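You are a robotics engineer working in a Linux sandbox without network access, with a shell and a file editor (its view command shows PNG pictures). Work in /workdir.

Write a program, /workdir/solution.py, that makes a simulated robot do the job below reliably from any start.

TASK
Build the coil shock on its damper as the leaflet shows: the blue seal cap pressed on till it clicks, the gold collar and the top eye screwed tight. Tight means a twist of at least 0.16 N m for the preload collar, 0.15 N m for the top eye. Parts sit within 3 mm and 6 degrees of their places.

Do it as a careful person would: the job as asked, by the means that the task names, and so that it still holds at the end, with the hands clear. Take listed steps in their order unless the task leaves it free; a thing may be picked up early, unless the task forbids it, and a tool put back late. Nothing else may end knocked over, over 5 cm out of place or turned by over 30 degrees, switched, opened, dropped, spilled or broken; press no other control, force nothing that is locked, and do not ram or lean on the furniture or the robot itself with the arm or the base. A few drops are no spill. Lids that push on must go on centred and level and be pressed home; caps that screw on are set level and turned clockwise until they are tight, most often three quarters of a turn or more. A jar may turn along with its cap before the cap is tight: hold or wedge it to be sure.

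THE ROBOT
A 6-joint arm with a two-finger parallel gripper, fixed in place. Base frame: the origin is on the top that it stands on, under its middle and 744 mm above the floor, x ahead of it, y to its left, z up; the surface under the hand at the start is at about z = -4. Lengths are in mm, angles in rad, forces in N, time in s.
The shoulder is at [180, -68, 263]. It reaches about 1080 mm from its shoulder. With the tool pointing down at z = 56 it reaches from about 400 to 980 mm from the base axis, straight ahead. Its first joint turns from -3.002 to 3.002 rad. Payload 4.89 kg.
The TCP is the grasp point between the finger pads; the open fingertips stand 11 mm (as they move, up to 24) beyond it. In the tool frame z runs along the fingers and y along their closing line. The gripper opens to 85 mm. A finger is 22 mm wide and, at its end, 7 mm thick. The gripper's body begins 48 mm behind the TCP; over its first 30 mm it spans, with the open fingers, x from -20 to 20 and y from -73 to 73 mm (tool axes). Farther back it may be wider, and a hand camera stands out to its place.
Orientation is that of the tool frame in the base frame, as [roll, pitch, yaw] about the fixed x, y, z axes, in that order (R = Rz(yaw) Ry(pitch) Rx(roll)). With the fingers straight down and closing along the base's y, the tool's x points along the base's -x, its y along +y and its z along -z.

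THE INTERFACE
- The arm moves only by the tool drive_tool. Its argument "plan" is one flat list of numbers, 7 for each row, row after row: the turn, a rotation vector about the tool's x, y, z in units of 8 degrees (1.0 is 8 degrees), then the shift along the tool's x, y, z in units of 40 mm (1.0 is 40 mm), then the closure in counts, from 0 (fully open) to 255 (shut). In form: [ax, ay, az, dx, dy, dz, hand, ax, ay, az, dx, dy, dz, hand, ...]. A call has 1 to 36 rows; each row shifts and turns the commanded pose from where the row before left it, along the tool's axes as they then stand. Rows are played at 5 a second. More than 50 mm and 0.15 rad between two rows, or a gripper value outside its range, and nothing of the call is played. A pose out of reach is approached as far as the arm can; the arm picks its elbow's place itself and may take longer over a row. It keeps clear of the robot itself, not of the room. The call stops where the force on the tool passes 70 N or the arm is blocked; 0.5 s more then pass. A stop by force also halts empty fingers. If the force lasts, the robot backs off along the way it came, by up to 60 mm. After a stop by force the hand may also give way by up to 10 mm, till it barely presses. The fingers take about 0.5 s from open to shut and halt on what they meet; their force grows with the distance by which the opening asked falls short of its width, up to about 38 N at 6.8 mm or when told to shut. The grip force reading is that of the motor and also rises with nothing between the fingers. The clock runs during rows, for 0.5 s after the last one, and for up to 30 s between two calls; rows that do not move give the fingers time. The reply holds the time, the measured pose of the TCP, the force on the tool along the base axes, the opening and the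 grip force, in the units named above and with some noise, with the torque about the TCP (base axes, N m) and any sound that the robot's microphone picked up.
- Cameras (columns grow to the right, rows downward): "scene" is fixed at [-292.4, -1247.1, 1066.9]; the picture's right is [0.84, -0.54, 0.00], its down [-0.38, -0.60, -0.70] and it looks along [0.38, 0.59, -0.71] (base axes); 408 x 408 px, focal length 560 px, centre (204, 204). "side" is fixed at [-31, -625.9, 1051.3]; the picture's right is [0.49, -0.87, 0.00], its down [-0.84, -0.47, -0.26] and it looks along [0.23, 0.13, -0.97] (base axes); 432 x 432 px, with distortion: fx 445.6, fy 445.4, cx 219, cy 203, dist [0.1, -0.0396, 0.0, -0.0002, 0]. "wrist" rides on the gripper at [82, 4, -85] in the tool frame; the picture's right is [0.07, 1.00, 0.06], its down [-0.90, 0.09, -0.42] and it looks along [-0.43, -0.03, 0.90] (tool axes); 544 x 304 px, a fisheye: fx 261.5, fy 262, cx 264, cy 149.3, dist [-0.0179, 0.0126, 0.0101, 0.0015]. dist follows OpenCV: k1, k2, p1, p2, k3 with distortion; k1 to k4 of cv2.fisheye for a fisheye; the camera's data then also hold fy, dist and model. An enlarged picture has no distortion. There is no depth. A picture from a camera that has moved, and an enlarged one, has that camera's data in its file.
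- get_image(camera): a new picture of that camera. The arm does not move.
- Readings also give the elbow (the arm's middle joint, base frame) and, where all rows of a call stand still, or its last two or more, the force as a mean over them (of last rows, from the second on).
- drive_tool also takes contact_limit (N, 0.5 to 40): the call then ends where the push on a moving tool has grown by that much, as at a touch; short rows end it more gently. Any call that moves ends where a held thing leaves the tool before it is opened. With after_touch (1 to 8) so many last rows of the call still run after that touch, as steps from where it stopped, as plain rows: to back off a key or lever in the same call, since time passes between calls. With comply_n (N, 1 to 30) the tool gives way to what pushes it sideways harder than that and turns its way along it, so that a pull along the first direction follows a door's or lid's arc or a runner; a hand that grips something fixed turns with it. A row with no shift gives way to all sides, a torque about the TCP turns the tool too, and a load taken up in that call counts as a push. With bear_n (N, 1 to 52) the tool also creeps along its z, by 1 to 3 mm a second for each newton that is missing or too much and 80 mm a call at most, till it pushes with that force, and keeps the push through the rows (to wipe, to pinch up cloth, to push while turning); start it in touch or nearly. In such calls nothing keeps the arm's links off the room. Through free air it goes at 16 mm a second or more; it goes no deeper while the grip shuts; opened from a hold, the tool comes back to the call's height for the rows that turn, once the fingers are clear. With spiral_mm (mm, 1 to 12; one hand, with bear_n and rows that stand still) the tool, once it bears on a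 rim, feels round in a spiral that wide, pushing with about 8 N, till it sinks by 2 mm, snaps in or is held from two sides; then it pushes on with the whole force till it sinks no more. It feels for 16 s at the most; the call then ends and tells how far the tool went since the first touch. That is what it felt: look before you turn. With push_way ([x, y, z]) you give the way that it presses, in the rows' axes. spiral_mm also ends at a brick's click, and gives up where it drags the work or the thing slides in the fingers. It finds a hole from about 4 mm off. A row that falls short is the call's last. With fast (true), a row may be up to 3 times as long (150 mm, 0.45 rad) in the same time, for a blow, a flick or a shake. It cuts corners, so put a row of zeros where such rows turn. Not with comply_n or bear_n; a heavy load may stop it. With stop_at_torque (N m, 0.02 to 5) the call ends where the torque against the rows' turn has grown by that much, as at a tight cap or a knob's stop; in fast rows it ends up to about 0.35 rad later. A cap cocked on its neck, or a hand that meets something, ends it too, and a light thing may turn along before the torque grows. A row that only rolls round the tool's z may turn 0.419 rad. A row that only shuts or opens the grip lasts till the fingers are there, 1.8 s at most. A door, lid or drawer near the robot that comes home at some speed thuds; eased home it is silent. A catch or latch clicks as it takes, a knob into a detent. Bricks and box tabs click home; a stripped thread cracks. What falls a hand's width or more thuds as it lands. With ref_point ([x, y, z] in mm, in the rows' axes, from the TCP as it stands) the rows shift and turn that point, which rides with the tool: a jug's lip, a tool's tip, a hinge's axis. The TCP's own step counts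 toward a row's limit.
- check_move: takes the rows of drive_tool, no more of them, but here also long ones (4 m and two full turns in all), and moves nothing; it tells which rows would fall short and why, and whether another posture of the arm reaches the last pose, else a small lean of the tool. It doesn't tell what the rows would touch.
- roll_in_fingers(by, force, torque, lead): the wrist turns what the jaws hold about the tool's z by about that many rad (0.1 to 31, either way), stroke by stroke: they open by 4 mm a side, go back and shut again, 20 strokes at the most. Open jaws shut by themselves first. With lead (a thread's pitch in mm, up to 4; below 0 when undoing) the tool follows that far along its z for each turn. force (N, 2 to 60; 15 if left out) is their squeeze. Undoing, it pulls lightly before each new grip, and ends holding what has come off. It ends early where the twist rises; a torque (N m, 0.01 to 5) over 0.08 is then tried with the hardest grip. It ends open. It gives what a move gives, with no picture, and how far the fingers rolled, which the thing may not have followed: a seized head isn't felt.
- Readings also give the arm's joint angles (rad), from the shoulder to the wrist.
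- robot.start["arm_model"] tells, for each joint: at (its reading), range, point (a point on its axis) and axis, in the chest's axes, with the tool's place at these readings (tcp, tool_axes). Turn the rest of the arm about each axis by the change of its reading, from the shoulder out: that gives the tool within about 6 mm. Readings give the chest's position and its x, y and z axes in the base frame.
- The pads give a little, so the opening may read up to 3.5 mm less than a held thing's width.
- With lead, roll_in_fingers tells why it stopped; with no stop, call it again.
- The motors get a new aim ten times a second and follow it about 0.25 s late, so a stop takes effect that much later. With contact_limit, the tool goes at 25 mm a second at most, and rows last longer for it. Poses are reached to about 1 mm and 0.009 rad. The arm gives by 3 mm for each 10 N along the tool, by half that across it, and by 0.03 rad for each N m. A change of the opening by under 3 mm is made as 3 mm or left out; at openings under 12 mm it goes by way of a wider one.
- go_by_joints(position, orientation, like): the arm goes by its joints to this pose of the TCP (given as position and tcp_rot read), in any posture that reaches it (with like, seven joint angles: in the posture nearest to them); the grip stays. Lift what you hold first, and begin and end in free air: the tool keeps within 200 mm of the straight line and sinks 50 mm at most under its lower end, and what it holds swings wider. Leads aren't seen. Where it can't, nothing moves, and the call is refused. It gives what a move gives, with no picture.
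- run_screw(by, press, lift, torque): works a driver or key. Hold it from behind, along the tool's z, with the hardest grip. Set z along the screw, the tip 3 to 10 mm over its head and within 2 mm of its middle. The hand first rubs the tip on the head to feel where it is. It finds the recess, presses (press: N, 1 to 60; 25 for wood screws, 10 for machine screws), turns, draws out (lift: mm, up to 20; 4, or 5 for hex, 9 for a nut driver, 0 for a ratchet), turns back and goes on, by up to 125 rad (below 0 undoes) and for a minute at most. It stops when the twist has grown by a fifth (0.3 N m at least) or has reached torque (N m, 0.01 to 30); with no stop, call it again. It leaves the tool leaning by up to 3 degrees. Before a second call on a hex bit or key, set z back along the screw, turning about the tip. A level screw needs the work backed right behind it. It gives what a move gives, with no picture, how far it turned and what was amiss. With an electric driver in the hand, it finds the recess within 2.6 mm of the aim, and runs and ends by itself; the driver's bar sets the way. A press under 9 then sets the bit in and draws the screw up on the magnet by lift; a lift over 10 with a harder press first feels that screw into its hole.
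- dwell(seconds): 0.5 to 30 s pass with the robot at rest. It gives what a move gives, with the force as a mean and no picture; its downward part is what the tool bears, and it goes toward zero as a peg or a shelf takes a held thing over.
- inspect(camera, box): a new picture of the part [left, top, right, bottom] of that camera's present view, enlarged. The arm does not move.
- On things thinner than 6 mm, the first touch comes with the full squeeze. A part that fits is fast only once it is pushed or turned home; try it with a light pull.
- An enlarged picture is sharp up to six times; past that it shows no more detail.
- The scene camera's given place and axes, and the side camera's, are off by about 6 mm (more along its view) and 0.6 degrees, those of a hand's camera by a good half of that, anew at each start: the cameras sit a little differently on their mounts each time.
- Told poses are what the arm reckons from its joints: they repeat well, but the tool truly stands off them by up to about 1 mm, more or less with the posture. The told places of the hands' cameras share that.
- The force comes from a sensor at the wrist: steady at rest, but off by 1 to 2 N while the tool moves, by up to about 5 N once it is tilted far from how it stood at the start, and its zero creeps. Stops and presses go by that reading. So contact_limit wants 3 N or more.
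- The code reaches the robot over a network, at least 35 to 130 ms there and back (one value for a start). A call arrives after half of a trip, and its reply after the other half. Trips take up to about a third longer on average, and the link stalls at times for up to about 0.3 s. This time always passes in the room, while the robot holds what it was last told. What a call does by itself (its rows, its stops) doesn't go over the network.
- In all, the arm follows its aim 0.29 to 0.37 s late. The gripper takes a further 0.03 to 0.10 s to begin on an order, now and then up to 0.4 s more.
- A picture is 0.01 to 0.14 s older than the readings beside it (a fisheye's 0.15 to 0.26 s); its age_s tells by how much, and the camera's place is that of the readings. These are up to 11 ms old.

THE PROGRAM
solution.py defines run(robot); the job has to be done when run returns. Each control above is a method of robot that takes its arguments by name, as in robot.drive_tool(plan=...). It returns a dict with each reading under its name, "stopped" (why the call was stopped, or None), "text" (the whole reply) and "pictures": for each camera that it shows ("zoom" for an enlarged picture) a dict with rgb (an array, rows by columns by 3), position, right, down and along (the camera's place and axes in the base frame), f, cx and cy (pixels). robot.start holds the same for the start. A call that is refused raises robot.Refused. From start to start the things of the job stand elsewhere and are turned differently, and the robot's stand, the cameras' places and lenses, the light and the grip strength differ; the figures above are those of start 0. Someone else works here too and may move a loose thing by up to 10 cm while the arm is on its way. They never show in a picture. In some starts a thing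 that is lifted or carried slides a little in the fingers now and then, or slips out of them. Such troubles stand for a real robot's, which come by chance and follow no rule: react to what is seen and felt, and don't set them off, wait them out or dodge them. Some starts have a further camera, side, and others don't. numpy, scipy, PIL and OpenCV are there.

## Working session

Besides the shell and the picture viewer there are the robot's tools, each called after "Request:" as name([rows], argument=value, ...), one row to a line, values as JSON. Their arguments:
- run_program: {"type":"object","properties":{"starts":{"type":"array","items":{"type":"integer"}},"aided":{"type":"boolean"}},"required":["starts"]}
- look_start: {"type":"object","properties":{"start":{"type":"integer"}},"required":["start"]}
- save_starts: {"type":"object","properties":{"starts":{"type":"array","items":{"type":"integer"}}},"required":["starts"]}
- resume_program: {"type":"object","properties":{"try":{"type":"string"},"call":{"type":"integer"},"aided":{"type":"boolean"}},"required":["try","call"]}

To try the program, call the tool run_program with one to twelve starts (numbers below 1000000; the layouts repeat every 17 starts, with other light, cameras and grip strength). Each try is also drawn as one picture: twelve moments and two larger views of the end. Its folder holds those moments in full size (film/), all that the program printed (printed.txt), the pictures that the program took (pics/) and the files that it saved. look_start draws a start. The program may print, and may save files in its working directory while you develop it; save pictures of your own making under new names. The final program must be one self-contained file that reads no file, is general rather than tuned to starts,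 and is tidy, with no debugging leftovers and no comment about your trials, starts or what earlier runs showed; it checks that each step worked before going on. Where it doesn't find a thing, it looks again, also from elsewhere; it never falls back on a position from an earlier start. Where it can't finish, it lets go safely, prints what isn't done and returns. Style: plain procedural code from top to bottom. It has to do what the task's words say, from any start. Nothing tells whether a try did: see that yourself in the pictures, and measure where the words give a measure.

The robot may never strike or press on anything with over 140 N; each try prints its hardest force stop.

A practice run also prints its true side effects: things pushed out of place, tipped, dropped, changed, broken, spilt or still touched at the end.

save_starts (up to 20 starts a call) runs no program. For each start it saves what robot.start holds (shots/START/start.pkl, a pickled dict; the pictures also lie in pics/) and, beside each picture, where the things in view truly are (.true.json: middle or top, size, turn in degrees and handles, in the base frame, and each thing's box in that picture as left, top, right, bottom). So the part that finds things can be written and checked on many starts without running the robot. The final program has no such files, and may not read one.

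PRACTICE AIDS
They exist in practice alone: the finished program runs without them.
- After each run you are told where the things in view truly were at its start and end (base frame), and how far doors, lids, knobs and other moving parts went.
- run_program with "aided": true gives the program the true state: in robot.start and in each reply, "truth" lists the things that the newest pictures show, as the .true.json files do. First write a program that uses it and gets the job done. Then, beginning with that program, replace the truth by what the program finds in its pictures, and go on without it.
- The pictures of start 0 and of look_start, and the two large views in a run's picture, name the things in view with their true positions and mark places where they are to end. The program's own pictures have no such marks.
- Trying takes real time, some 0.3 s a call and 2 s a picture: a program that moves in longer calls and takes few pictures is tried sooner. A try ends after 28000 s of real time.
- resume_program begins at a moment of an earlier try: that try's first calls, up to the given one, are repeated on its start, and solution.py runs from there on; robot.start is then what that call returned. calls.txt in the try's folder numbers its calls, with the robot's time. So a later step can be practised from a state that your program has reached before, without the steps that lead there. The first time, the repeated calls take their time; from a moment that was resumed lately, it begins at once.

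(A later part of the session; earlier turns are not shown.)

```bash
cd /workdir; cat dev/p5_measure.py dev/p5_z_search.py; cat dev/t_log.py; cat dev/L.sh
```

```text
# ---------------------------------------------------------------- measuring from close by

def pad_shape(gap):
    """The straight edges of the finger pads that face the hand's camera, in the tool frame."""
    shape, tip = lathe(), tip_reach(gap)
    for s in (-1, 1):
        face, seam, back = s * (gap / 2 + np.array([0.14, 1.68, 6.77]))
        shape.lines += [[[x, y, tip - 35], [x, y, tip - 6]] for x, y in ((11, seam), (11, back), (-11, face))]
        shape.lines += [[[11, seam + s / 2, tip - 37.5], [11, back - s / 2, tip - 37.5]], [[-6, face, tip], [6, face, tip]]]
    return shape


def calibrate_camera(job):
    """Corrects the hand camera's told place by where it sees the open fingers; true if they were found."""
    shape, pics = pad_shape(job.gap), []
    for y, half in ((0, 75), (-44, 30), (44, 30)):
        pic = picture(job, job.p + job.R @ [5, y, tip_reach(job.gap) - 18], half)
        del pic["hand"]
        pics.append(carried(pic, -job.R.T @ job.p, job.R.T))
    guesses = [(depth * unit(job.mount["position"]), np.eye(3)) for depth in range(-16, 17, 2)]
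    rough = locate(pics[:1], shape, guesses, 1, 12, [3, 3, 3, 0.003, 0.003, 0.003, 0])
    found = fit(pics[1:], shape, rough.centre, rough.axes, 1, [2, 2, 2, 0.002, 0.002, 0.002, 0])
    if found.score > 0.6:
        job.mount = carried(job.mount, -found.axes.T @ found.centre, found.axes.T)
    return found.score > 0.6


def postures(part, usual):
    """Axes in which a loose part may rest: the usual ones, or those after a tumble."""
    def spins(count, span=2 * np.pi):
        return [turn(UP * span * k / count) for k in range(count)]
    over = turn([0, np.pi / 2, 0])
    if part is EYE:
        rests = [turn([0, 98 * DEG, 0]), turn([0, 111 * DEG, 0]), turn([0, 85 * DEG, 0]) @ turn(UP * np.pi / 2)]
        if not usual:
            rests = [np.eye(3), turn([0, 78 * DEG, 0]), *(over @ turn(UP * a * DEG) for a in (-60, -25, 25, 60))]
        return [spin @ rest for spin in spins(24) for rest in rests]
    if part is SPRING:
        return spins(12) if usual else [spin @ over @ roll for spin in spins(18, np.pi) for roll in spins(4)]
    leaning = [np.eye(3)] + [spin @ turn([0, a * DEG, 0]) for a in (13, 26) for spin in spins(8)]
    if usual:
        return leaning[:1] if part is SLEEVE else leaning
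    return [spin @ over for spin in spins(24)] + [axes @ over @ over for axes in leaning if not part.reversible]


def depth_below(job, part, axes):
    """How far a part reaches below its origin."""
    rise = axes[2, 2]
    return job.scale * (part.radius * np.sqrt(max(0, 1 - rise ** 2)) - min(end * rise for end in part.ends))


def mark(job, part, centre, axes):
    """Notes where a loose part is, so that the hand keeps clear of it."""
    job.places[part.name] = centre
    points = centre + job.scale * np.outer(np.linspace(*part.ends, 4), axes[:, 2])
    radius = job.scale * part.radius
    job.posts[part.name] = [[x, y, radius, z + radius * np.hypot(*axes[:2, 2])] for x, y, z in points]


def colour_match(job, part, pic, found, mask):
    """The share of a fitted part's image that lies on a mask, less that share of a strip round it."""
    size = job.scale * part.size
    behind = found.centre + size * unit(found.centre - pic["position"])
    places = behind + grid(np.zeros(3), 1.25 * size + 5, 1) @ camera_axes(pic).T
    points, eye = ((v - found.centre) @ found.axes / job.scale for v in (places.reshape(-1, 3), pic["position"]))
    body = hidden(part.shape, points, eye).reshape(places.shape[:2])
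    apart = cv2.distanceTransform(np.uint8(~body), cv2.DIST_L2, 3)
    hits = sample(pic, np.float32(mask), places)
    return hits[body].mean() - hits[(apart > 1.5) & (apart < 5)].mean() if body.any() else 0.0


def recognise(job, part, pic, near):
    """The best fit of a loose part close to the line of sight through `near`; its merit counts shape and colour."""
    mask = coloured(pic["rgb"], part.colour) & standing_out(job, pic)
    if sample(pic, np.float32(mask), grid(near, part.size + 8, 1)).mean() < 0.008:
        return SimpleNamespace(merit=0.0)
    ray, best, freedom = near - pic["position"], None, [3, 3, 3, 0.1, 0.1, 0.1, 0]
    for usual in (True, False):
        guesses = []
        for axes in postures(part, usual):
            for floor in (0, BOARD, 2 * BOARD) if axes[2, 2] > 0.99 else (BOARD / 2,):
                height = job.table + floor + depth_below(job, part, axes)
                guesses.append((near + ray * (height - near[2]) / ray[2], axes))
        found = locate([pic], part.shape, guesses, job.scale, 13 + part.ends[1] / 4, freedom, keep=5)
        if best is None or found.score > best.score + 0.05:
            best = found
        if best.score > 0.65:
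            break
    if not part.reversible and part is not EYE and best.score > 0.5:
        guesses = [(best.centre + along * best.axes[:, 2], best.axes @ FLIP) for along in (-5, 0, 5)]
        best = max(best, locate([pic], part.shape, guesses, job.scale, 2, freedom), key=lambda found: found.evidence)
    if part.reversible and best.axes[2, 2] < 0:
        best.axes = best.axes @ FLIP
    if best.axes[2, 2] > np.cos(6 * DEG):
        best.axes = turn(np.cross(best.axes[:, 2], UP)) @ best.axes
    match = colour_match(job, part, pic, best, mask)
    best.merit = best.score + 0.15 * match if match > 0.03 else 0.0
    return best


def on_damper(job, height):
    return job.damper + job.scale * height * UP


def stack_covers(job):
    return [(part.shape, on_damper(job, part.rest)) for part in job.done]


def mark_damper(job, foot):
    job.damper = foot
    radii_tops = [(76, 17), (5, ROD_TOP), (22, 52), (15, HEAD_TOP)]
    radii_tops += [(part.radius, part.rest + part.ends[1]) for part in job.done]
    posts = [[*foot[:2], job.scale * radius, foot[2] + job.scale * top] for radius, top in radii_tops]
    job.posts.update(stand=posts[:1], rod=posts[1:2], stack=posts[2:])


def sight_rod(job):
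    """Corrects the damper's place by a picture of its rod; false if the rod is not there."""
    pic = picture(job, on_damper(job, ROD_TOP - 4), 22)
    pic["covers"] = stack_covers(job)
    found = locate([pic], ROD_TIP, [(job.damper, np.eye(3))], job.scale, 6, [2, 2, 0, 0, 0, 0, 0])
    if found.score > 0.4:
        mark_damper(job, found.centre)
    return found.score > 0.4


def follow_damper(job):
    """Looks whether the rod is still in its place, and else finds it again close by; true if it has moved."""
    def look_at_rod(half):
        return look(job, on_damper(job, ROD_TOP - half / 2), half, 190 + half, 48 * DEG, skip=ON_DAMPER)

    before = job.damper
    if not (look_at_rod(20) and sight_rod(job)):
        near = find_stand(job, before)[0]
        mark_damper(job, before if near is None else near)
        pic, shock = look_at_rod(90), lathe()
        shock.pieces = DAMPER.pieces + [(tubes, origin + part.rest * UP, axes)
                                        for part in job.done for tubes, origin, axes in part.shape.pieces]
        guesses = [(place, np.eye(3)) for place in grid(job.damper + [15, 15, 0], 60, 30).reshape(-1, 3)]
        if pic:
            mark_damper(job, locate([pic], shock, guesses, job.scale, 16, [3, 3, 0, 0, 0, 0, 0]).centre)
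        if not (pic and look_at_rod(20) and sight_rod(job)):
            mark_damper(job, before)
    return np.linalg.norm(job.damper - before) > 1


def sight_held(job, part, held):
    """The held part's centre and axes in the tool frame, corrected by a picture."""
    pic = picture(job, job.p + job.R @ held.centre, job.scale * part.size + 8)
    pic = {**carried(pic, -job.R.T @ job.p, job.R.T), "hand": (np.zeros(3), np.eye(3), job.gap)}
    found = locate([pic], part.shape, [(held.centre, held.axes)], job.scale, 3, [1, 1, 1, 0, 0, 0, 0])
    for swings, reach in (((-5, 0, 5), 3), ((0, -9, 9, -18, 18, -30, 30), 12)):
        spins = (0, -0.35, 0.35) if part is SPRING else (0,)
        guesses = [(held.centre, turn([0, a * DEG, 0]) @ held.axes @ turn(UP * b)) for a in swings for b in spins]
        shifted = locate([pic], part.shape, guesses, job.scale, reach, [1, 1, 1, 0.02, 0.05, 0.02, 0])
        if shifted.score > found.score + 0.04:
            found = shifted
        if found.score > 0.55:
            break
    if found.score < 0.3:
        return held
    if found.axes[:, 2] @ held.axes[:, 2] < np.cos((25 if found.score > 0.55 else 10) * DEG):
        raise Stuck(f"the {part.name} has turned in the fingers")
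    # One view tells little about depth and about a flat part's tilt: small changes in them are not believed.
    camera = job.mount["position"]
    depth, expected = (np.linalg.norm(pose.centre - camera) for pose in (found, held))
    if abs(depth - expected) < 5:
        found.centre = camera + (found.centre - camera) * expected / depth
    back = np.cross(found.axes[:, 2], held.axes[:, 2])
    if np.linalg.norm(back) < np.clip(1 / np.ptp(part.ends), DEG, 7 * DEG):
        found.axes = turn(back) @ found.axes
    return found


def fit_on_damper(job, part, pic, heights):
    """The fit of a part round the damper's axis, level or askew, near one of the heights; None if it is not there."""
    pic["covers"] = [(DAMPER, job.damper)] + stack_covers(job)
    spins = np.arange(12 if part in (SPRING, EYE) else 1) * np.pi / (12 if part is EYE else 6)
    guesses = [(on_damper(job, height), turn(spin * UP)) for height in heights for spin in spins]
    found = locate([pic], part.shape, guesses, job.scale, 0, [0.1, 0.1, 2, 0.002, 0.002, 0.1, 0])
    tilts = [turn(a * DEG * level(k * np.pi / 3)) for a in ((3,) if part.ends[1] > 10 else (6, 14, 24)) for k in range(6)]
    centres = [found.centre] + [on_damper(job, height) for height in heights[::2] if found.score < 0.5]
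    guesses = [(centre, tilt @ found.axes) for centre in centres for tilt in tilts]
    askew = locate([pic], part.shape, guesses, job.scale, 0, [0.2, 0.2, 2, 0.1, 0.1, 0.1, 0])
    if askew.score > max(found.score + 0.08, 0.55):
        found = askew
    found.height = (found.centre - job.damper)[2] / job.scale
    return found if found.score > 0.45 else None


def sight_collar(job, height):
    """The height of the collar between the open fingers; corrects the damper's place too, as the stand may creep."""
    pic = picture(job, on_damper(job, 100), 40)
    pic["covers"] = [(COLLAR.shape, on_damper(job, height))]
    damper = locate([pic], DAMPER, [(job.damper, np.eye(3))], job.scale, 5, [2, 2, 0, 0, 0, 0, 0])
    if damper.score > 0.45:
        mark_damper(job, damper.centre)
    seen = fit_on_damper(job, COLLAR, pic, height + np.arange(-2, 2.1))
    return seen.height if seen else height


def sight_on_damper(job, part, again=True):
    """Looks from the side for a part on its seat or caught above it; None if it is not on the damper."""
    open_wide(job)
    pics = []
    for above in (12, 12, ROD_TOP - part.ends[0] - part.rest):
        centre, half = on_damper(job, part.rest + above / 2 - 3), job.scale * (part.size + above / 2) + 10
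        pic = look(job, centre, half, 184 + above / 2, 48 * DEG, pics, ON_DAMPER)
        found = pic and fit_on_damper(job, part, pic, part.rest + np.arange(-1, above))
        if not pic or found and (found.score > 0.55 or found.height < part.rest + 12):
            return found
        pics.append(pic)
    return sight_on_damper(job, part, False) if again and follow_damper(job) else None


# ---------------------------------------------------------------- finding the loose parts

def share_map(pics, masks, places):
    """For each place, the share of the pictures that show it in which it falls on the mask."""
    total = np.zeros(places.shape[:2] + (2,))
    for pic, mask in zip(pics, masks):
        p, R, gap = pic["hand"]
        tips = project(pic, p + np.array([[13, y, tip_reach(gap) + 3] for y in (-50, 50)]) @ R.T)
        layers = np.float32(np.dstack([mask, np.ones_like(mask)]))
        layers[max(int(tips[:, 1].min()), 0):] = 0
        rays = pic["position"] - places
        seen = from_plate(places + rays * (PLATE_HIGH[2] - places[..., 2:]) / rays[..., 2:]) > 15
        total += sample(pic, layers, places) * seen[..., None]
    return total[..., 0] / np.maximum(total[..., 1], 1)


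def not_bare(job, pic):
    """Which pixels show something other than the table or a board."""
    return standing_out(job, pic) | coloured(pic["rgb"], GREEN) | coloured(pic["rgb"], BLACK)


def likely_places(job, part, pics):
    """Places where wide pictures show something of a part's colour and size, the likeliest first."""
    places = grid(on_damper(job, max(part.ends[1], 16)), 620, 3)
    own = share_map(pics, [coloured(pic["rgb"], part.colour) & standing_out(job, pic) for pic in pics], places)
    taken = share_map(pics, [not_bare(job, pic) for pic in pics], places)
    r = np.linalg.norm(grid(np.zeros(3), 60, 3)[1:, 1:], axis=2) / job.scale
    outer, bore = (16 if part is EYE else part.radius), (14 if part in (COLLAR, THRUST_WASHER, SEAT) else 0)
    body = (r >= bore) & (r < outer)
    margin = (r < bore - 3) | (r > part.size + 3) & (r < part.size + 10)
    score = cv2.filter2D(own, -1, body / body.sum()) - cv2.filter2D(own + taken, -1, margin / margin.sum()) / 2
    peaks = (score == cv2.dilate(score, np.ones((13, 13)))) & (score > 0.05)
    return places[peaks][np.argsort(-score[peaks])]


def mark_clutter(job, pics):
    """Notes what else lies on the table, so that the hand keeps above it."""
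    places = grid(on_damper(job, 30), 720, 6)
    taken = cv2.blur(share_map(pics, [not_bare(job, pic) for pic in pics], places), (7, 7))[::5, ::5] > 0.35
    job.posts["clutter"] = [[x, y, 25, job.table + 70] for x, y, _ in places[::5, ::5][taken]
                            if clearance(job, np.array([[x, y, job.table, 0]]), ["unseen"]) > 50]


def examine(job, part, near):
    """Looks closely at a place, from more sides while in doubt, and notes which loose part lies there.

    Gives the fit, with its picture, if that is the part wanted.
    """
    loose, pics = PARTS[len(job.done):], []
    merits = np.zeros(len(loose))
    known = job.places.get(part.name)
    for view in (1, 2, 3):
        pic = look(job, near, job.scale * part.size + 22, 190 + part.ends[1], 28 * DEG, pics, [part.name])
        if pic is None:
            return None
        pics.append(pic)
        winner, found = part, recognise(job, part, pic, near)
        if not (found.merit > 0.68 and known is not None and np.linalg.norm(found.centre - known) < 8):
            fits = [found if other is part else recognise(job, other, pic, near) for other in loose]
            merits += [other.merit for other in fits]
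            winner, found = loose[merits.argmax()], fits[merits.argmax()]
            if found.merit < 0.55:
                return None
            near = found.centre
            if found.merit < (0.8 if view == 1 else 0.68) or (merits > merits.max() - 0.08).sum() > 1 and view < 3:
                continue
        mark(job, winner, found.centre, found.axes)
        found.picture = pic
        return found if winner is part else None
    return None


def search(job, part, pics):
    """Examines the likeliest free places that wide pictures show for a part, till it is found."""
    free = [place for place in likely_places(job, part, pics)
            if clearance(job, np.array([[*place[:2], job.table, 0]]), SOFT) > 0]
    for place in free[:5]:
        found = examine(job, part, place)
        if found:
            return found
    return None


def wide_pictures(job, centre, alongs, acrosses):
    """Pictures of the table in rows that run along the leaflet's foot."""
    rise(job, 150)
    across = np.r_[job.leaflet[1], 0]
    places = [centre * [1, 1, 0] + (job.table + 15) * UP + a * np.cross(UP, across) + b * across
              for i, a in enumerate(alongs) for b in acrosses[::(-1) ** i]]
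    return [pic for pic in (look(job, place, 175, 400, 12 * DEG) for place in places) if pic]


def survey(job):
    """Finds all parts, the tall ones first, and what else is in the hand's way."""
    pics = []
    for area in AREAS:
        pics += wide_pictures(job, job.damper, *area)
        for part in (SPRING, SLEEVE, CAP, RETAINER, BUMP_WASHER, SEAT, THRUST_WASHER, COLLAR, RING, EYE, BUMP_STOP):
            if SPRING.name in job.places and SLEEVE.name in job.places:
                job.posts["unseen"] = [[0, 0, 2000, job.table + 55]]
            if part.name not in job.places:
                search(job, part, pics)
        if len(job.places) == len(PARTS):
            break
    mark_clutter(job, pics)
    del job.posts["unseen"]


def find_part(job, part):
    """A fresh fit of a part: where it was last, else round there, else anywhere on the table."""
    near = job.places.get(part.name)
    found = near is not None and examine(job, part, near)
    for centre, area in [(near, ((-60, 60), (0,)))] * (near is not None) + [(job.damper, area) for area in AREAS]:
        if not found:
            job.places.pop(part.name, None)
            job.posts.pop(part.name, None)
            found = search(job, part, wide_pictures(job, centre, *area))
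    if not found:
        raise Stuck(f"the {part.name} was not found")
    return found


# ======== dev only: logging
import pickle, time, sys, os
np.set_printoptions(precision=1,suppress=True,linewidth=200)
NPIC=[0]; JOB=[None]; NCALL=[0]; DEPTH=[0]; T0=time.time()
def log(*a):
    print(f"{JOB[0].reply['t'] if JOB[0] else 0:6.0f} #{NCALL[0]:<4d}"+' '*DEPTH[0],*a,file=open('log.txt','a'))
def show(x):
    if isinstance(x,SimpleNamespace):
        if hasattr(x,'name'): return x.name
        if hasattr(x,'robot'): return ''
        o=[]
        if hasattr(x,'centre'): o.append(f"{x.centre} ax{np.round(x.axes[:,2],2).tolist()}")
        o+=[f'{k}={getattr(x,k):.2f}' for k in('score','merit','height') if hasattr(x,k)]
        if hasattr(x,'n'): o.append(f'f{x.n:03d}')
        return '<'+' '.join(o)+'>'
    if isinstance(x,dict): return 'pic'
    if isinstance(x,(list,tuple)): return '['+' '.join(show(v) for v in x[:3])+']'
    if isinstance(x,(float,np.floating)): return f'{x:.2f}'
    if isinstance(x,np.ndarray) and x.size>4: return '..'
    return str(x)
def dump(pic,shape,f,tag):
    img=pic['rgb'][...,::-1].copy()
    for u,v in project(pic,seen_outline(pic,shape,f.centre,f.axes,f.scale)[0]): cv2.circle(img,(int(np.clip(u,-9,999)*16),int(np.clip(v,-9,999)*16)),18,(0,255,0),-1,cv2.LINE_AA,4)
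    NPIC[0]+=1; f.n=NPIC[0]; cv2.imwrite(f'f{NPIC[0]:03d}.jpg',img)
_locate=locate
def locate(pics,shape,*a,**k):
    f=_locate(pics,shape,*a,**k); tag=sys._getframe(1).f_code.co_name
    if tag!='recognise' or f.score>0.6: dump(pics[0],shape,f,tag)
    if tag!='recognise': log('fit',tag,show(f))
    return f
TRUE={}
_note=note
def note(job,reply):
    JOB[0]=job; r=_note(job,reply)
    if reply.get('heard') or reply.get('stopped'): log('!',reply.get('heard') or '',str(reply.get('stopped'))[:90],job.p,reply['force'],job.gap)
    return r
def wrapf(name,after=None,enter=False):
    fn=globals()[name]
    def g(*a,**k):
        if enter: log(name,*map(show,a),'{')
        DEPTH[0]+=1
        try: r=fn(*a,**k)
        finally: DEPTH[0]-=1
        log(*(['}',name] if enter else [name,*map(show,a)]),'->',show(r),after(*a,**k) if after else ''); return r
    globals()[name]=g
def truth_of(job,part,*a,**k):
    t=TRUE.get(part.name); return f"TRUE {t['centre']} yaw {t['yaw']} tilt {t['tilt']}" if t else ''
def hd(job,*a,**k): q=to_polar(job,job.p,job.R); return f'head {q[3]/DEG:.0f} lean {q[5]/DEG:.0f} gap {job.gap}'
for n in ('find_stand','calibrate_camera','find_leaflet','measure_damper','twist_felt','sight_collar','mark','set_down','weigh','rock_loose','turn_over','follow_damper'): wrapf(n)
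for n in ('hover','twist','carry_to_rod','reach_in'): wrapf(n,hd)
for n in ('examine','sight_on_damper'): wrapf(n,truth_of,True)
for n in ('move_clear','lower_again','wring','press_home','screw_tight','sight_held','pick_up','search','free_hand'): wrapf(n,hd,True)
wrapf('sight_rod',lambda job,*a:job.damper)
wrapf('sink',lambda job,point,*a,**k:f'{(job.p+job.R@point-job.damper)[:2]} z {height_of(job,point):.1f}')
wrapf('bear_down',lambda job,*a,**k:f"{k} {job.p} {job.reply['force']} "+str({k:v for k,v in job.reply.items() if 'spiral' in k or 'touch' in k or 'felt' in k}))
wrapf('lower_onto_rod',lambda job,part,held:f'landed {height_of(job,held.centre)-part.rest-part.proud:.1f} F {job.reply["force"]}',True)
wrapf('find_damper',lambda job:f'{job.damper} scale {job.scale:.4f} h {job.scale*185:.1f} '+str(TRUE.get('shock damper')))
_recognise=recognise
def recognise(job,part,pic,near):
    f=_recognise(job,part,pic,near)
    if f.merit>0.55: log('is',part.name,show(f))
    return f
_install=install
def install(job,part):
    first=not os.path.exists(f'job_{len(job.done)}.pkl')
    pickle.dump({k:v for k,v in vars(job).items() if k!='robot'},open(f'job_{len(job.done)}.pkl' if first else f'job_{len(job.done)}_{NCALL[0]}.pkl','wb'))
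    log('=== INSTALL' if first else '== again',len(job.done),part.name,f'real {time.time()-T0:.0f} cpu {time.process_time():.0f}'); _install(job,part)
class Counted:
    def __init__(s,r): s.r=r; s.start=r.start; s.Refused=r.Refused
    def __getattr__(s,n):
        def f(**k):
            NCALL[0]+=1; r=getattr(s.r,n)(**k)
            if 'pictures' in r and r['pictures']: TRUE.update({t['name']:t for t in r.get('truth') or []})
            return r
        return f
_run=run
def run(robot):
    _run(Counted(robot)); print(f"t {JOB[0].reply['t']} calls {NCALL[0]} real {time.time()-T0:.0f} cpu {time.process_time():.0f}")
def restore(robot,run,k):
    job=SimpleNamespace(robot=Counted(robot),**pickle.load(open(f'/workdir/runs/{run}/job_{k}.pkl','rb'))); job.done=PARTS[:int(str(k).split('_')[0])]; job.missed,job.maybe_on,job.clicked,job.berth=[],False,False,0; feel(job); return job
def true(job,*names):
    T={t['name']:t for t in job.robot.get_image(camera='wrist')['truth']}
    return [(n[-6:],T[n]['centre'],T[n]['yaw'],T[n]['tilt']) for n in names if n in T]
_print=print
def print(*a,**k):
    _print(*a,**k)
    if not k: log('>>>',*a)
#!/bin/sh
# usage: L.sh run from to
sed -n "${2:-1},${3:-\$}p" /workdir/runs/$1/log.txt | grep -v " is \| mark \| fit \|{$\|force on the tool changed\|torque grew" | sed 's/\[ */[/g;s/  */ /g;s/-0\.0\([],]\)/0\1/g;s/\.0\([],]\)/\1/g;s/the tool went since the first touch/went/' | awk '/twist_felt/{printf "%s ",$NF;next}{print}' | cut -c1-${W:-170}
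```

```bash
cd /workdir; ls runs | grep 033; for r in runs/033_*; do echo $r; grep -c "" $r/log.txt; grep "blocked\|>>>" $r/log.txt | cut -c1-150 | head -8; done
```

```text
033_start37
033_start39
033_start40
033_start44
033_start45
033_start46
033_start47
033_start48
033_start52
033_start53
033_start58
033_start66
runs/033_start37
634
  1082 #730  >>> Trouble: there is no room to take the top eye.
  1086 #734  >>> Trouble: there is no room to take the top eye.
  1090 #738  >>> Trouble: there is no room to take the top eye.
  1094 #742  >>> Trouble: there is no room to take the top eye.
  1098 #746  >>> Trouble: there is no room to take the top eye.
  1101 #750  >>> Trouble: there is no room to take the top eye.
  1105 #754  >>> Trouble: there is no room to take the top eye.
  1109 #758  >>> Trouble: there is no room to take the top eye.
runs/033_start39
567
  1031 #669  >>> Trouble: the spring retainer sat fast on its peg.
  1074 #702  >>> Trouble: the spring retainer sat fast on its peg.
  1119 #737  >>> Trouble: the spring retainer sat fast on its peg.
  1540 #1007 >>> The coil shock is built.
  1544 #1008 >>> t 1543.7 calls 1008 real 2524 cpu 107
runs/033_start40
563
  1181 #798  >>> Trouble: the rebound ring left the fingers.
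  1511 #1009 >>> The coil shock is built.
  1515 #1010 >>> t 1514.6 calls 1010 real 2374 cpu 100
runs/033_start44
618
   587 #363  >>> Trouble: the spring seat left the fingers.
   630 #395  >>> Trouble: the seal cap left the fingers.
  1288 #872  >>> Trouble: the top eye does not go onto the damper.
  1576 #1048 >>> The coil shock is built.
  1579 #1049 >>> t 1579.2 calls 1049 real 2603 cpu 144
runs/033_start45
625
  1093 #714  >>> Trouble: the fingers missed the rebound ring.
  1236 #824  >>> Trouble: the fingers met something above the top eye.
  1256 #837  >>> Trouble: the fingers met something above the top eye.
  1279 #853  >>> Trouble: the fingers met something above the top eye.
  1313 #878  >>> Trouble: the fingers met something beside the top eye.
  1334 #892  >>> Trouble: the fingers met something above the top eye.
  1368 #918  >>> Trouble: the fingers met something beside the top eye.
  1391 #934  >>> Trouble: the fingers met something above the top eye.
runs/033_start46
552
  1458 #965  >>> The coil shock is built.
  1462 #966  >>> t 1461.5 calls 966 real 2400 cpu 106
runs/033_start47
563
   679 #465  >>> Trouble: the fingers met something above the seal cap.
  1421 #994  >>> The coil shock is built.
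  1424 #995  >>> t 1424.2 calls 995 real 2344 cpu 110
runs/033_start48
542
  1356 #928  >>> The coil shock is built.
  1360 #929  >>> t 1359.8 calls 929 real 2278 cpu 90
runs/033_start52
516
  1360 #913  >>> The coil shock is built.
  1363 #914  >>> t 1363.3 calls 914 real 2130 cpu 95
runs/033_start53
534
   597 #363  >>> Trouble: the thrust washer sat fast on its peg.
  1496 #974  >>> The coil shock is built.
  1499 #975  >>> t 1498.8 calls 975 real 2451 cpu 142
runs/033_start58
545
  1009 #656  >>> Trouble: the spring retainer sat fast on its peg.
  1045 #686  >>> Trouble: the spring retainer left the fingers.
  1074 #709  >>> Trouble: the spring retainer left the fingers.
  1455 #957  >>> The coil shock is built.
  1458 #958  >>> t 1458.4 calls 958 real 2346 cpu 109
runs/033_start66
521
  1362 #880  >>> The coil shock is built.
  1365 #881  >>> t 1365.0 calls 881 real 2341 cpu 118
```

```bash
cd /workdir; for r in runs/033_* runs/032_*; do echo $r; awk '/INSTALL 10/{f=1} f' $r/log.txt | grep "sink\|lower_onto_rod ->\|} sight_held\| twist " | cut -c1-160 | head -7; done 2>/dev/null | sed 's/  */ /g' | head -150
```

```text
runs/033_start37
runs/033_start39
 1277 #848 } sight_held -> <[ 6.5 -0.1 20.2] ax[0.87, -0.0, -0.5] score=0.72 f134> head 67 lean 60 gap 24.8
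 1286 #856 sink [-13.6 -0.1 31.9] 187.70 4 5 -> True [0.1 1. ] z 187.4
 1295 #863 sink [-13.6 -0.1 31.9] 177.20 0.60 -> False [-0.1 -0.3] z 183.3
 1296 #864 sink [-13.6 -0.1 31.9] 177.20 0.60 -> False [-0.1 -0.3] z 183.3
 1296 #864 } lower_onto_rod -> True landed 1.6 F [-1.5, -1.1, 0.3]
 1306 #870 twist 3.77 2.50 0.50 -> True head -74 lean 60 gap 24.8
 1337 #885 twist 3.14 1.25 0.21 -> True head -165 lean -0 gap 14.0
runs/033_start40
 1283 #871 } sight_held -> <[ 6. -0.1 21.6] ax[0.99, 0.0, -0.14] score=0.77 f132> head -37 lean 80 gap 25.2
 1289 #876 sink [-17.1 -0.2 24.9] 187.70 4 5 -> True [ 0.3 -0. ] z 188.2
 1299 #883 sink [-17.1 -0.2 24.9] 177.20 0.60 -> False [ 0.1 -0.1] z 184.0
 1300 #884 sink [-17.1 -0.2 24.9] 177.20 0.60 -> False [-0.8 0.2] z 181.4
 1300 #884 } lower_onto_rod -> True landed -0.3 F [-3.4, 3.0, -1.1]
 1304 #887 twist 3.77 2.50 0.50 -> True head -103 lean 82 gap 25.2
 1340 #905 twist 3.14 1.25 0.21 -> True head 179 lean -0 gap 14.0
runs/033_start44
 1154 #783 } sight_held -> <[ 5.5 0.1 19. ] ax[0.87, 0.0, -0.5] score=0.69 f133> head 63 lean 60 gap 26.3
 1163 #791 sink [-16.1 0. 31.4] 187.70 4 5 -> True [ 0.6 -0.1] z 187.6
 1170 #797 sink [-16.1 0. 31.4] 177.20 0.60 -> False [0.3 0.3] z 185.6
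 1171 #798 sink [-16.1 0. 31.4] 177.20 0.60 -> False [0.3 0.3] z 185.6
 1171 #798 } lower_onto_rod -> True landed 3.9 F [1.3, -0.9, 2.1]
 1182 #805 twist 3.77 2.50 0.50 -> True head -88 lean 60 gap 26.3
 1192 #810 } sight_held -> <[ 5.3 0.1 18.9] ax[0.9, -0.07, -0.42] score=0.71 f137> head 24 lean 60 gap 26.3
runs/033_start45
runs/033_start46
 1194 #792 } sight_held -> <[ 4.6 -0. 20.3] ax[0.94, 0.0, -0.34] score=0.74 f127> head 66 lean 70 gap 25.2
 1200 #797 sink [-17.6 -0. 28.4] 187.70 4 5 -> True [-0.3 0. ] z 188.2
 1207 #802 sink [-17.6 -0. 28.4] 177.20 0.60 -> False [0.3 0.4] z 182.3
 1207 #802 } lower_onto_rod -> True landed 0.6 F [2.8, 1.3, 3.5]
 1218 #809 twist 3.77 2.50 0.50 -> True head -88 lean 70 gap 25.2
 1249 #823 twist 3.14 1.25 0.21 -> True head 179 lean 0 gap 14.4
 1267 #830 twist 3.14 1.25 0.21 -> True head 179 lean -0 gap 14.4
runs/033_start47
 1188 #853 } sight_held -> <[ 5.7 -0.2 20.7] ax[0.87, 0.01, -0.5] score=0.73 f134> head 67 lean 60 gap 25.0
 1197 #861 sink [-14.2 -0.4 32.2] 187.70 4 5 -> True [-0.3 0.2] z 188.4
 1202 #865 sink [-14.2 -0.4 32.2] 177.20 0.60 -> False [-0.4 -0.3] z 181.3
 1202 #865 } lower_onto_rod -> True landed -0.4 F [-0.9, -5.3, -2.2]
 1216 #874 twist 3.77 2.50 0.50 -> True head -139 lean 60 gap 25.0
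 1253 #889 twist 3.14 1.25 0.21 -> True head -50 lean -0 gap 14.0
 1277 #901 twist 3.14 1.25 0.21 -> True head -50 lean -0 gap 14.0
runs/033_start48
 1079 #758 } sight_held -> <[ 3.9 0. 20.3] ax[0.95, -0.01, -0.3] score=0.72 f126> head 65 lean 70 gap 25.5
 1083 #762 sink [-18.9 0.4 27.4] 187.70 4 5 -> True [-0. 0.3] z 187.8
 1087 #765 sink [-18.9 0.4 27.4] 177.20 0.60 -> False [0.1 0.2] z 186.0
 1088 #766 sink [-18.9 0.4 27.4] 177.20 0.60 -> False [0.2 0.2] z 185.9
 1088 #766 } lower_onto_rod -> False landed 4.2 F [3.2, -0.7, 3.2]
 1093 #770 } sight_held -> <[ 3.9 -0.2 20.3] ax[0.95, -0.01, -0.3] score=0.68 f128> head 25 lean 73 gap 25.5
 1100 #777 sink [-18.9 0.2 27.4] 187.70 4 5 -> True [-0.3 0.2] z 187.6
runs/033_start52
 1147 #777 } sight_held -> <[ 6.5 0.1 21.1] ax[0.87, 0.0, -0.5] score=0.74 f122> head 67 lean 60 gap 24.4
 1150 #780 sink [-13.3 0.1 32.5] 187.70 4 5 -> True [0.1 0.4] z 187.0
 1158 #786 sink [-13.3 0.1 32.5] 177.20 0.60 -> False [ 0.5 -0.3] z 184.3
 1160 #787 sink [-13.3 0.1 32.5] 177.20 0.60 -> False [0.3 0.3] z 181.5
 1160 #787 } lower_onto_rod -> True landed -0.2 F [3.9, -0.9, -1.4]
 1169 #793 twist 3.77 2.50 0.50 -> True head -73 lean 60 gap 24.8
 1203 #810 twist 3.14 1.25 0.21 -> True head -164 lean -0 gap 13.6
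runs/033_start53
 1229 #828 } sight_held -> <[ 6.3 -0.1 19.7] ax[0.86, 0.07, -0.51] score=0.72 f131> head 67 lean 60 gap 24.6
 1232 #831 sink [-13.3 -1.6 31.3] 187.70 4 5 -> True [-0.2 -0.1] z 188.2
 1236 #834 sink [-13.3 -1.6 31.3] 177.20 0.60 -> False [0.2 0. ] z 183.4
 1237 #835 sink [-13.3 -1.6 31.3] 177.20 0.60 -> False [0.3 0.1] z 183.3
 1237 #835 } lower_onto_rod -> True landed 1.6 F [0.2, 2.1, -1.5]
 1252 #844 twist 3.77 2.50 0.50 -> True head -140 lean 59 gap 25.0
 1290 #860 twist 3.14 1.25 0.21 -> True head -52 lean -0 gap 14.0
runs/033_start58
 1223 #817 } sight_held -> <[ 6. 0.2 19.6] ax[0.87, -0.0, -0.5] score=0.72 f129> head 66 lean 60 gap 26.1
 1231 #824 sink [-14.9 0.2 31.7] 187.70 4 5 -> True [0.1 0.2] z 188.1
 1240 #831 sink [-14.9 0.2 31.7] 177.20 0.60 -> False [-0.4 0.6] z 181.7
 1240 #831 } lower_onto_rod -> True landed -0.0 F [-3.9, 2.6, 2.0]
 1253 #839 twist 3.77 2.50 0.50 -> True head -114 lean 60 gap 26.1
 1293 #861 twist 3.14 1.25 0.21 -> True head 179 lean 0 gap 14.4
 1314 #870 twist 3.14 1.25 0.21 -> True head 179 lean -0 gap 14.4
runs/033_start66
 1166 #763 } sight_held -> <[-0.7 0.2 17. ] ax[0.87, 0.0, -0.5] score=0.84 f134> head 66 lean 60 gap 14.4
 1171 #768 sink [-21.7 0.2 29.1] 187.70 4 5 -> True [ 0.5 -0.2] z 187.9
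 1178 #773 sink [-21.7 0.2 29.1] 177.20 0.60 -> False [0.2 0.9] z 182.6
 1178 #773 } lower_onto_rod -> True landed 0.9 F [2.3, 1.7, -1.3]
 1190 #781 twist 3.77 2.50 0.50 -> True head -114 lean 60 gap 14.4
 1225 #796 twist 3.14 1.25 0.21 -> True head -116 lean 0 gap 14.4
 1244 #802 twist 3.14 1.25 0.21 -> True head -116 lean -0 gap 14.4
runs/032_start34
 1224 #843 } sight_held -> <[ 5.7 0.2 19.4] ax[0.87, -0.0, -0.5] score=0.73 f111> head 67 lean 60 gap 24.8
 1230 #848 sink [-14.4 0.3 30.8] 187.70 4 5 -> True [ 0.3 -0.1] z 187.8
 1235 #852 sink [-14.4 0.3 30.8] 177.20 0.60 -> False [-0.2 0.4] z 181.7
 1235 #852 } lower_onto_rod -> True landed -0.0 F [1.2, 0.2, 1.8]
 1244 #858 twist 3.77 2.50 0.50 -> True head -69 lean 61 gap 24.8
 1274 #873 twist 3.14 1.25 0.21 -> True head -160 lean -0 gap 13.9
 1292 #880 twist 3.14 1.25 0.21 -> True head -160 lean 0 gap 13.9
runs/032_start37
runs/032_start38
 1099 #729 } sight_held -> <[ 0.1 0. 20. ] ax[0.98, -0.0, -0.17] score=0.75 f098> head 65 lean 80 gap 26.0
 1108 #737 sink [-24. 0.1 24.2] 187.70 4 5 -> True [0.8 0.4] z 187.4
 1116 #742 sink [-24. 0.1 24.2] 177.20 0.60 -> False [ 0.5 -0.6] z 181.3
 1116 #742 } lower_onto_rod -> True landed -0.4 F [-0.3, -6.4, 5.0]
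 1119 #745 twist 3.77 2.50 0.50 -> True head 29 lean 80 gap 26.0
 1157 #764 twist 3.14 1.25 0.21 -> True head -59 lean -0 gap 14.8
 1177 #772 twist 3.14 1.25 0.21 -> True head -59 lean -0 gap 14.8
runs/032_start39
runs/032_start40
 1607 #1035 } sight_held -> <[ 2.5 -0. 20.6] ax[1.0, 0.01, 0.03] score=0.74 f123> head -48 lean 90 gap 25.2
 1613 #1040 sink [-20.9 -0.2 20. ] 187.70 4 5 -> True [-0.3 -0. ] z 187.4
 1622 #1047 sink [-20.9 -0.2 20. ] 177.20 0.60 -> False [0.9 0.2] z 184.7
 1622 #1047 } lower_onto_rod -> True landed 3.0 F [-0.9, 0.4, -0.8]
 1627 #1050 twist 3.77 2.50 0.50 -> True head -118 lean 92 gap 25.2
 1636 #1055 } sight_held -> <[ 2.5 0. 20.7] ax[1.0, 0.01, 0.03] score=0.73 f125> head -48 lean 91 gap 25.2
 1641 #1059 sink [-20.8 -0.2 20.1] 187.70 4 5 -> True [0.2 0.3] z 187.9
runs/032_start42
 1268 #858 } sight_held -> <[ 6.1 0.3 20.3] ax[0.87, 0.0, -0.5] score=0.70 f110> head 67 lean 60 gap 24.7
 1277 #866 sink [-14.1 0.2 31.9] 187.70 4 5 -> True [-0.3 -0.5] z 187.8
 1285 #873 sink [-14.1 0.2 31.9] 177.20 0.60 -> False [-0.2 0.4] z 182.3
 1285 #873 } lower_onto_rod -> True landed 0.6 F [0.8, -0.8, -0.6]
 1296 #880 twist 3.77 2.50 0.50 -> True head -83 lean 60 gap 24.7
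 1329 #897 twist 3.14 1.25 0.21 -> True head -175 lean -1 gap 14.1
 1349 #906 twist 3.14 1.25 0.21 -> True head -176 lean 0 gap 14.1
runs/032_start43
 1227 #773 } sight_held -> <[ 5.4 -0.2 22.1] ax[0.94, 0.0, -0.35] score=0.77 f104> head 65 lean 70 gap 26.9
 1234 #778 sink [-18.2 -0.3 30.9] 187.70 4 5 -> True [ 0.2 -0.2] z 188.1
 1242 #783 sink [-18.2 -0.3 30.9] 177.20 0.60 -> False [-0.8 -0.3] z 180.8
 1242 #783 } lower_onto_rod -> True landed -0.9 F [-2.5, -4.8, 2.3]
 1252 #789 twist 3.77 2.50 0.50 -> True head -73 lean 70 gap 26.9
 1295 #813 twist 3.14 1.25 0.21 -> True head -165 lean 0 gap 15.1
 1314 #819 twist 3.14 1.25 0.21 -> True head -165 lean -0 gap 15.1
runs/032_start44
runs/032_start45
runs/032_start47
runs/032_start49
 1151 #768 } sight_held -> <[-1. -0. 16.5] ax[0.79, -0.0, -0.61] score=0.84 f098> head 66 lean 60 gap 14.3
 1155 #772 sink [-20.1 0. 31.3] 187.70 4 5 -> True [-0.1 -0.3] z 188.9
 1160 #776 sink [-20.1 0. 31.3] 177.20 0.60 -> False [-0.1 -0.1] z 184.8
 1160 #776 } lower_onto_rod -> True landed 3.1 F [1.3, -1.4, 1.2]
 1173 #784 twist 3.77 2.50 0.50 -> True head -125 lean 52 gap 14.3
 1217 #814 twist 3.14 1.25 0.21 -> True head -126 lean -0 gap 14.3
 1237 #823 twist 3.14 1.25 0.21 -> True head -126 lean -0 gap 14.3
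runs/032_start50
 1208 #882 } sight_held -> <[ 3.2 0.2 19.6] ax[0.94, -0.0, -0.34] score=0.72 f113> head 63 lean 70 gap 25.6
 1212 #886 sink [-19.4 0.2 27.8] 187.70 4 5 -> True [0.1 0. ] z 187.6
 1217 #890 sink [-19.4 0.2 27.8] 177.20 0.60 -> False [-0.2 -0.3] z 184.4
 1217 #890 } lower_onto_rod -> True landed 2.7 F [-1.2, -2.7, 3.1]
 1226 #896 twist 3.77 2.50 0.50 -> True head -54 lean 70 gap 25.6
 1236 #901 } sight_held -> <[ 3.2 0.2 19.7] ax[0.96, 0.01, -0.27] score=0.71 f117> head 37 lean 70 gap 25.6
 1240 #904 sink [-19.8 0. 26.3] 187.70 4 5 -> True [-0.1 -0.1] z 187.9
```

```bash
cd /workdir; for s in 37 47; do awk '/INSTALL 0/{f=1} /INSTALL 1 /{f=0} f' runs/033_start$s/log.txt | grep " twist \|sight_collar\|} wring\|sight_rod\| ! " | grep -v " fit " | sed 's/  */ /g' | cut -c1-150 | tail -22; done; ls runs/033_start37 | grep -v "^f[0-9]" ; head -c 1500 runs/033_start37/calls.txt
```

```text
 185 #105 sight_rod -> True [170.6 501.4 -3.5]
 206 #115 ! stopped in row 9: the force on the tool changed by as much as was asked; the commanded pos [161.8 506.2 93.9] [-1.1, 0.7, -0.4] 48.8
 221 #124 twist 3.77 3.00 0.50 -> True head -140 lean 58 gap 48.3
 250 #143 sight_collar 77.12 -> 78.00 
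 269 #155 twist 4.08 1.50 0.28 -> True head -128 lean 58 gap 48.3
 279 #159 sight_collar 77.02 -> 77.07 
 297 #170 twist 4.08 1.50 0.28 -> True head -128 lean 58 gap 49.7
 306 #174 sight_collar 76.10 -> 76.28 
 326 #186 twist 4.08 1.50 0.28 -> True head -128 lean 58 gap 49.9
 335 #190 sight_collar 75.31 -> 75.49 
 354 #202 twist 4.08 1.50 0.28 -> True head -128 lean 58 gap 49.7
 364 #206 sight_collar 74.52 -> 74.47 
 382 #217 twist 4.08 1.50 0.28 -> True head -129 lean 59 gap 48.3
 391 #221 sight_collar 73.50 -> 73.21 
 417 #237 twist 4.08 1.50 0.28 -> True head -135 lean 58 gap 49.9
 427 #241 sight_collar 72.70 -> 72.21 
 432 #246 ! stopped in row 4: the torque grew by the amount asked; the commanded pose is now the measu [153.2 502.4 83.2] [-1.3, 0.7, 0.1] 48.3
 432 #246 twist 4.08 1.50 0.28 -> False head 84 lean 58 gap 48.3
 441 #254 } wring -> 0.58 head 83 lean 58 gap 62.3
 448 #261 } wring -> 0.82 head 82 lean 59 gap 62.3
 341 #199 sight_collar 75.65 -> 75.82 
 359 #212 twist 4.08 1.50 0.28 -> True head -140 lean 58 gap 48.0
 366 #216 sight_collar 75.14 -> 75.53 
 373 #222 ! stopped in row 6: the torque grew by the amount asked; the commanded pose is now the measu [ 466.8 -317. 87.3] [-4.3, -0.8, 1.1] 48.8
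 373 #222 twist 4.08 1.50 0.28 -> False head -8 lean 58 gap 48.8
 397 #254 } wring -> -0.00 head -21 lean 58 gap 62.0
 399 #257 sight_collar 75.38 -> 75.37 
 412 #266 twist 4.08 1.50 0.28 -> True head -140 lean 58 gap 49.1
 419 #270 sight_collar 74.71 -> 74.61 
 438 #283 twist 4.08 1.50 0.28 -> True head -141 lean 58 gap 48.0
 446 #287 sight_collar 73.93 -> 74.18 
 461 #297 twist 4.08 1.50 0.28 -> True head -141 lean 58 gap 49.1
 468 #301 sight_collar 73.49 -> 73.68 
 484 #310 ! stopped in row 3: the torque grew by the amount asked; the commanded pose is now the measu [ 450.5 -309. 84.1] [0.4, 3.8, -2.8] 48.0
 484 #310 twist 4.08 1.50 0.28 -> False head -139 lean 58 gap 48.0
 492 #318 } wring -> 0.49 head -141 lean 58 gap 62.0
 501 #326 } wring -> 0.06 head -141 lean 58 gap 62.4
 506 #329 sight_collar 72.99 -> 72.99 
 510 #333 ! stopped in row 3: the torque grew by the amount asked; the commanded pose is now the measu [ 462.1 -313.2 84.7] [-4.8, -0.5, 0.6] 48.0
 510 #333 twist 4.08 1.50 0.28 -> False head 13 lean 58 gap 48.0
 519 #341 } wring -> 0.47 head 12 lean 58 gap 62.0
 525 #348 } wring -> 0.55 head 11 lean 58 gap 62.0
calls.txt
film
film.png
job_0.pkl
job_1.pkl
job_10.pkl
job_10_731.pkl
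job_10_735.pkl
job_10_739.pkl
job_10_743.pkl
job_10_747.pkl
job_10_751.pkl
job_10_755.pkl
job_10_759.pkl
job_10_763.pkl
job_10_767.pkl
job_10_771.pkl
job_2.pkl
job_3.pkl
job_4.pkl
job_5.pkl
job_6.pkl
job_7.pkl
job_8.pkl
job_9.pkl
log.txt
pics
printed.txt
solution.py
1 0.2 s check_move
2 2.1 s drive_tool
3 2.2 s get_image
4 2.3 s check_move
5 5.2 s drive_tool
6 5.3 s get_image
7 5.4 s check_move
8 8.3 s drive_tool
9 8.4 s get_image
10 8.8 s check_move
11 11.9 s drive_tool
12 12.0 s inspect
13 12.2 s inspect
14 12.3 s inspect
15 12.7 s inspect
16 13.1 s check_move
17 15.9 s drive_tool
18 16.2 s inspect
19 16.6 s check_move
20 21.5 s drive_tool
21 21.6 s inspect
22 22.0 s check_move
23 24.9 s drive_tool
24 25.1 s inspect
25 25.2 s check_move
26 27.5 s drive_tool
27 27.5 s inspect
28 27.7 s check_move
29 29.7 s drive_tool
30 29.8 s inspect
31 29.9 s check_move
32 32.4 s drive_tool
33 32.5 s inspect
34 32.6 s check_move
35 34.9 s drive_tool
36 35.0 s inspect
37 35.1 s check_move
38 37.8 s drive_tool
39 37.9 s inspect
40 38.0 s check_move
41 40.8 s drive_tool
42 40.9 s inspect
43 41.0 s check_move
44 43.3 s drive_tool
45 43.4 s inspect
46 45.0 s check_move
47 46.9 s drive_tool
48 47.0 s inspect
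49 51.9 s check_move
50 56.7 s drive_tool
51 56.8 s inspect
52 60.9 s check_move
53 66.4 s drive_tool
54 66.5 s inspect
55 71.1 s check_move
56 73.6 s drive_tool
57 73.7 s inspect
58 82.2 s check_move
59 85.9 s drive_tool
60 86.0 s inspect
61 92.5 s check_move
62 97.2 s drive_tool
63 97.2 s inspect
64 104.7 s check_move
65 108.2 s drive_tool
66 108.3 s inspect
67 114.0 s check_move
68 117.3 s drive_tool
69 117.5 s inspect
70 123.6 s check_move
71 125.9 s drive_tool
72 126.0 s inspect
73 134.0 s check_move
74 135.5 s drive_tool
75 135.6 s inspect
76 140.
```

```bash
cd /workdir; cat dev/lib.py dev/ed.py dev/mk.sh; cat dev/t_a.py | head -30
```

```text
import glob, pickle
for _f in sorted(glob.glob('/workdir/dev/p[0-9]*_*.py')): exec(compile(open(_f).read(),_f,'exec'))
np.set_printoptions(precision=2,suppress=True,linewidth=170)
def draw(pic,pts,img=None,col=(0,255,0),edges=False):
    img=pic['rgb'][...,::-1].copy() if img is None else img
    if edges:
        m=nearest_edges(pic).reshape(-1,2); img[m[:,1],m[:,0]]=(255,0,255)
    for u,v in project(pic,pts): cv2.circle(img,(int(round(u*16)),int(round(v*16))),22,col,-1,cv2.LINE_AA,4)
    return img
def sheet(ims,cols,size,labels=None,path='/tmp/a.png'):
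    ims=[cv2.resize(i,(size,int(size*i.shape[0]/i.shape[1])),interpolation=cv2.INTER_AREA) for i in ims]
    for i,l in zip(ims,labels or []):
        cv2.putText(i,l,(3,14),0,0.45,(0,0,0),3); cv2.putText(i,l,(3,14),0,0.45,(0,255,255),1)
    while len(ims)%cols: ims.append(np.zeros_like(ims[0]))
    cv2.imwrite(path,np.vstack([np.hstack(ims[k:k+cols]) for k in range(0,len(ims),cols)]))
def lathe(*tubes): return SimpleNamespace(pieces=[(tubes,np.zeros(3),np.eye(3))],coil=None,lines=[])

def load(pat): return {int(f.split('start')[1].split('/')[0]):pickle.load(open(f,'rb')) for f in sorted(glob.glob(f'/workdir/runs/{pat}/**/data.pkl',recursive=True))}
def icp(fn,x,sig,blurs):
    """fn(x, frozen) -> list of (pic, points, tangents)"""
    x=np.array(x,float); x0=x.copy(); sig=np.array(sig,float)
    for blur in blurs:
        V=fn(x); dV=[fn(x+1e-3*sig*e) for e in np.eye(len(x))]
        A=[np.eye(len(x))]; b=[(x0-x)/sig]; M=[]
        for i,(pic,P,Tn) in enumerate(V):
            px,n,sh=trace(pic,P,Tn); o=edge_offsets(pic,px,n); m=np.exp(-(o**2).sum(1)/2/blur**2)*sh; w=np.sqrt(m)/blur
            J=np.stack([((project(pic,d[i][1])-px)*n).sum(1)*1e3 for d in dV],1)
            A.append(J*w[:,None]); b.append((o*n).sum(1)*w); M.append(m[sh])
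        x+=sig*np.linalg.lstsq(np.vstack(A),np.concatenate(b),rcond=None)[0]
    return x,np.concatenate(M).mean()

import json, re, os
def job_of(run,k=0):
    job=SimpleNamespace(**pickle.load(open(f'/workdir/runs/{run}/job_{k}.pkl','rb'))); job.done=PARTS[:k]; job.berth=0; return job
def pic_of(run,n,job,gap=85):
    k=sum(('inspect' in l or 'get_image' in l) and int(l.split()[0])<=n for l in open(f'/workdir/runs/{run}/calls.txt'))
    f=sorted((f for f in glob.glob(f'/workdir/runs/{run}/pics/*.json') if '/000_' not in f and 'true' not in f),key=lambda f:int(f.split('/')[-1].split('_')[0]))[k-1]
    pic={k:(np.array(v) if isinstance(v,list) else v) for k,v in json.load(open(f)).items()}
    pic['rgb']=cv2.imread(f[:-4]+'png')[...,::-1].copy()
    R=Rotation.from_matrix(camera_axes(pic)@camera_axes(job.told_mount).T).as_matrix(); p=pic['position']-R@job.told_mount['position']
    cam=carried(job.mount,p,R)
    return {**pic,**{k:cam[k] for k in ('position','right','down','along')},'hand':(p,R,gap)}
def vec(s): return np.array([float(v) for v in re.findall(r'-?\d+\.?\d*',s)])
def sub(f,a,b,n=1):
    s=open(f'/workdir/dev/{f}.py').read(); assert s.count(a)>=1,(f,a); assert n==0 or s.count(a)==n,(f,a,s.count(a)); open(f'/workdir/dev/{f}.py','w').write(s.replace(a,b))
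def func(f,name,text):
    s=open(f'/workdir/dev/{f}.py').read(); i=s.index(f'def {name}('); j=s.find('\n\n\n',i); j=len(s.rstrip('\n')) if j<0 else j
    open(f'/workdir/dev/{f}.py','w').write(s[:i]+text.strip('\n')+s[j:])
#!/bin/sh
cd /workdir; cat dev/p[0-9]_*.py "$@" > solution.py; python3 -c "import ast;ast.parse(open('/workdir/solution.py').read())"; wc -l solution.py
def run(robot):
    job=restore(robot,'026_start41',8)
    for part in PARTS[8:]: install(job,part)
    seen=sight_on_damper(job,EYE)
    global TIGHT
    TIGHT=0.62
    screw_tight(job,EYE,seen)
```

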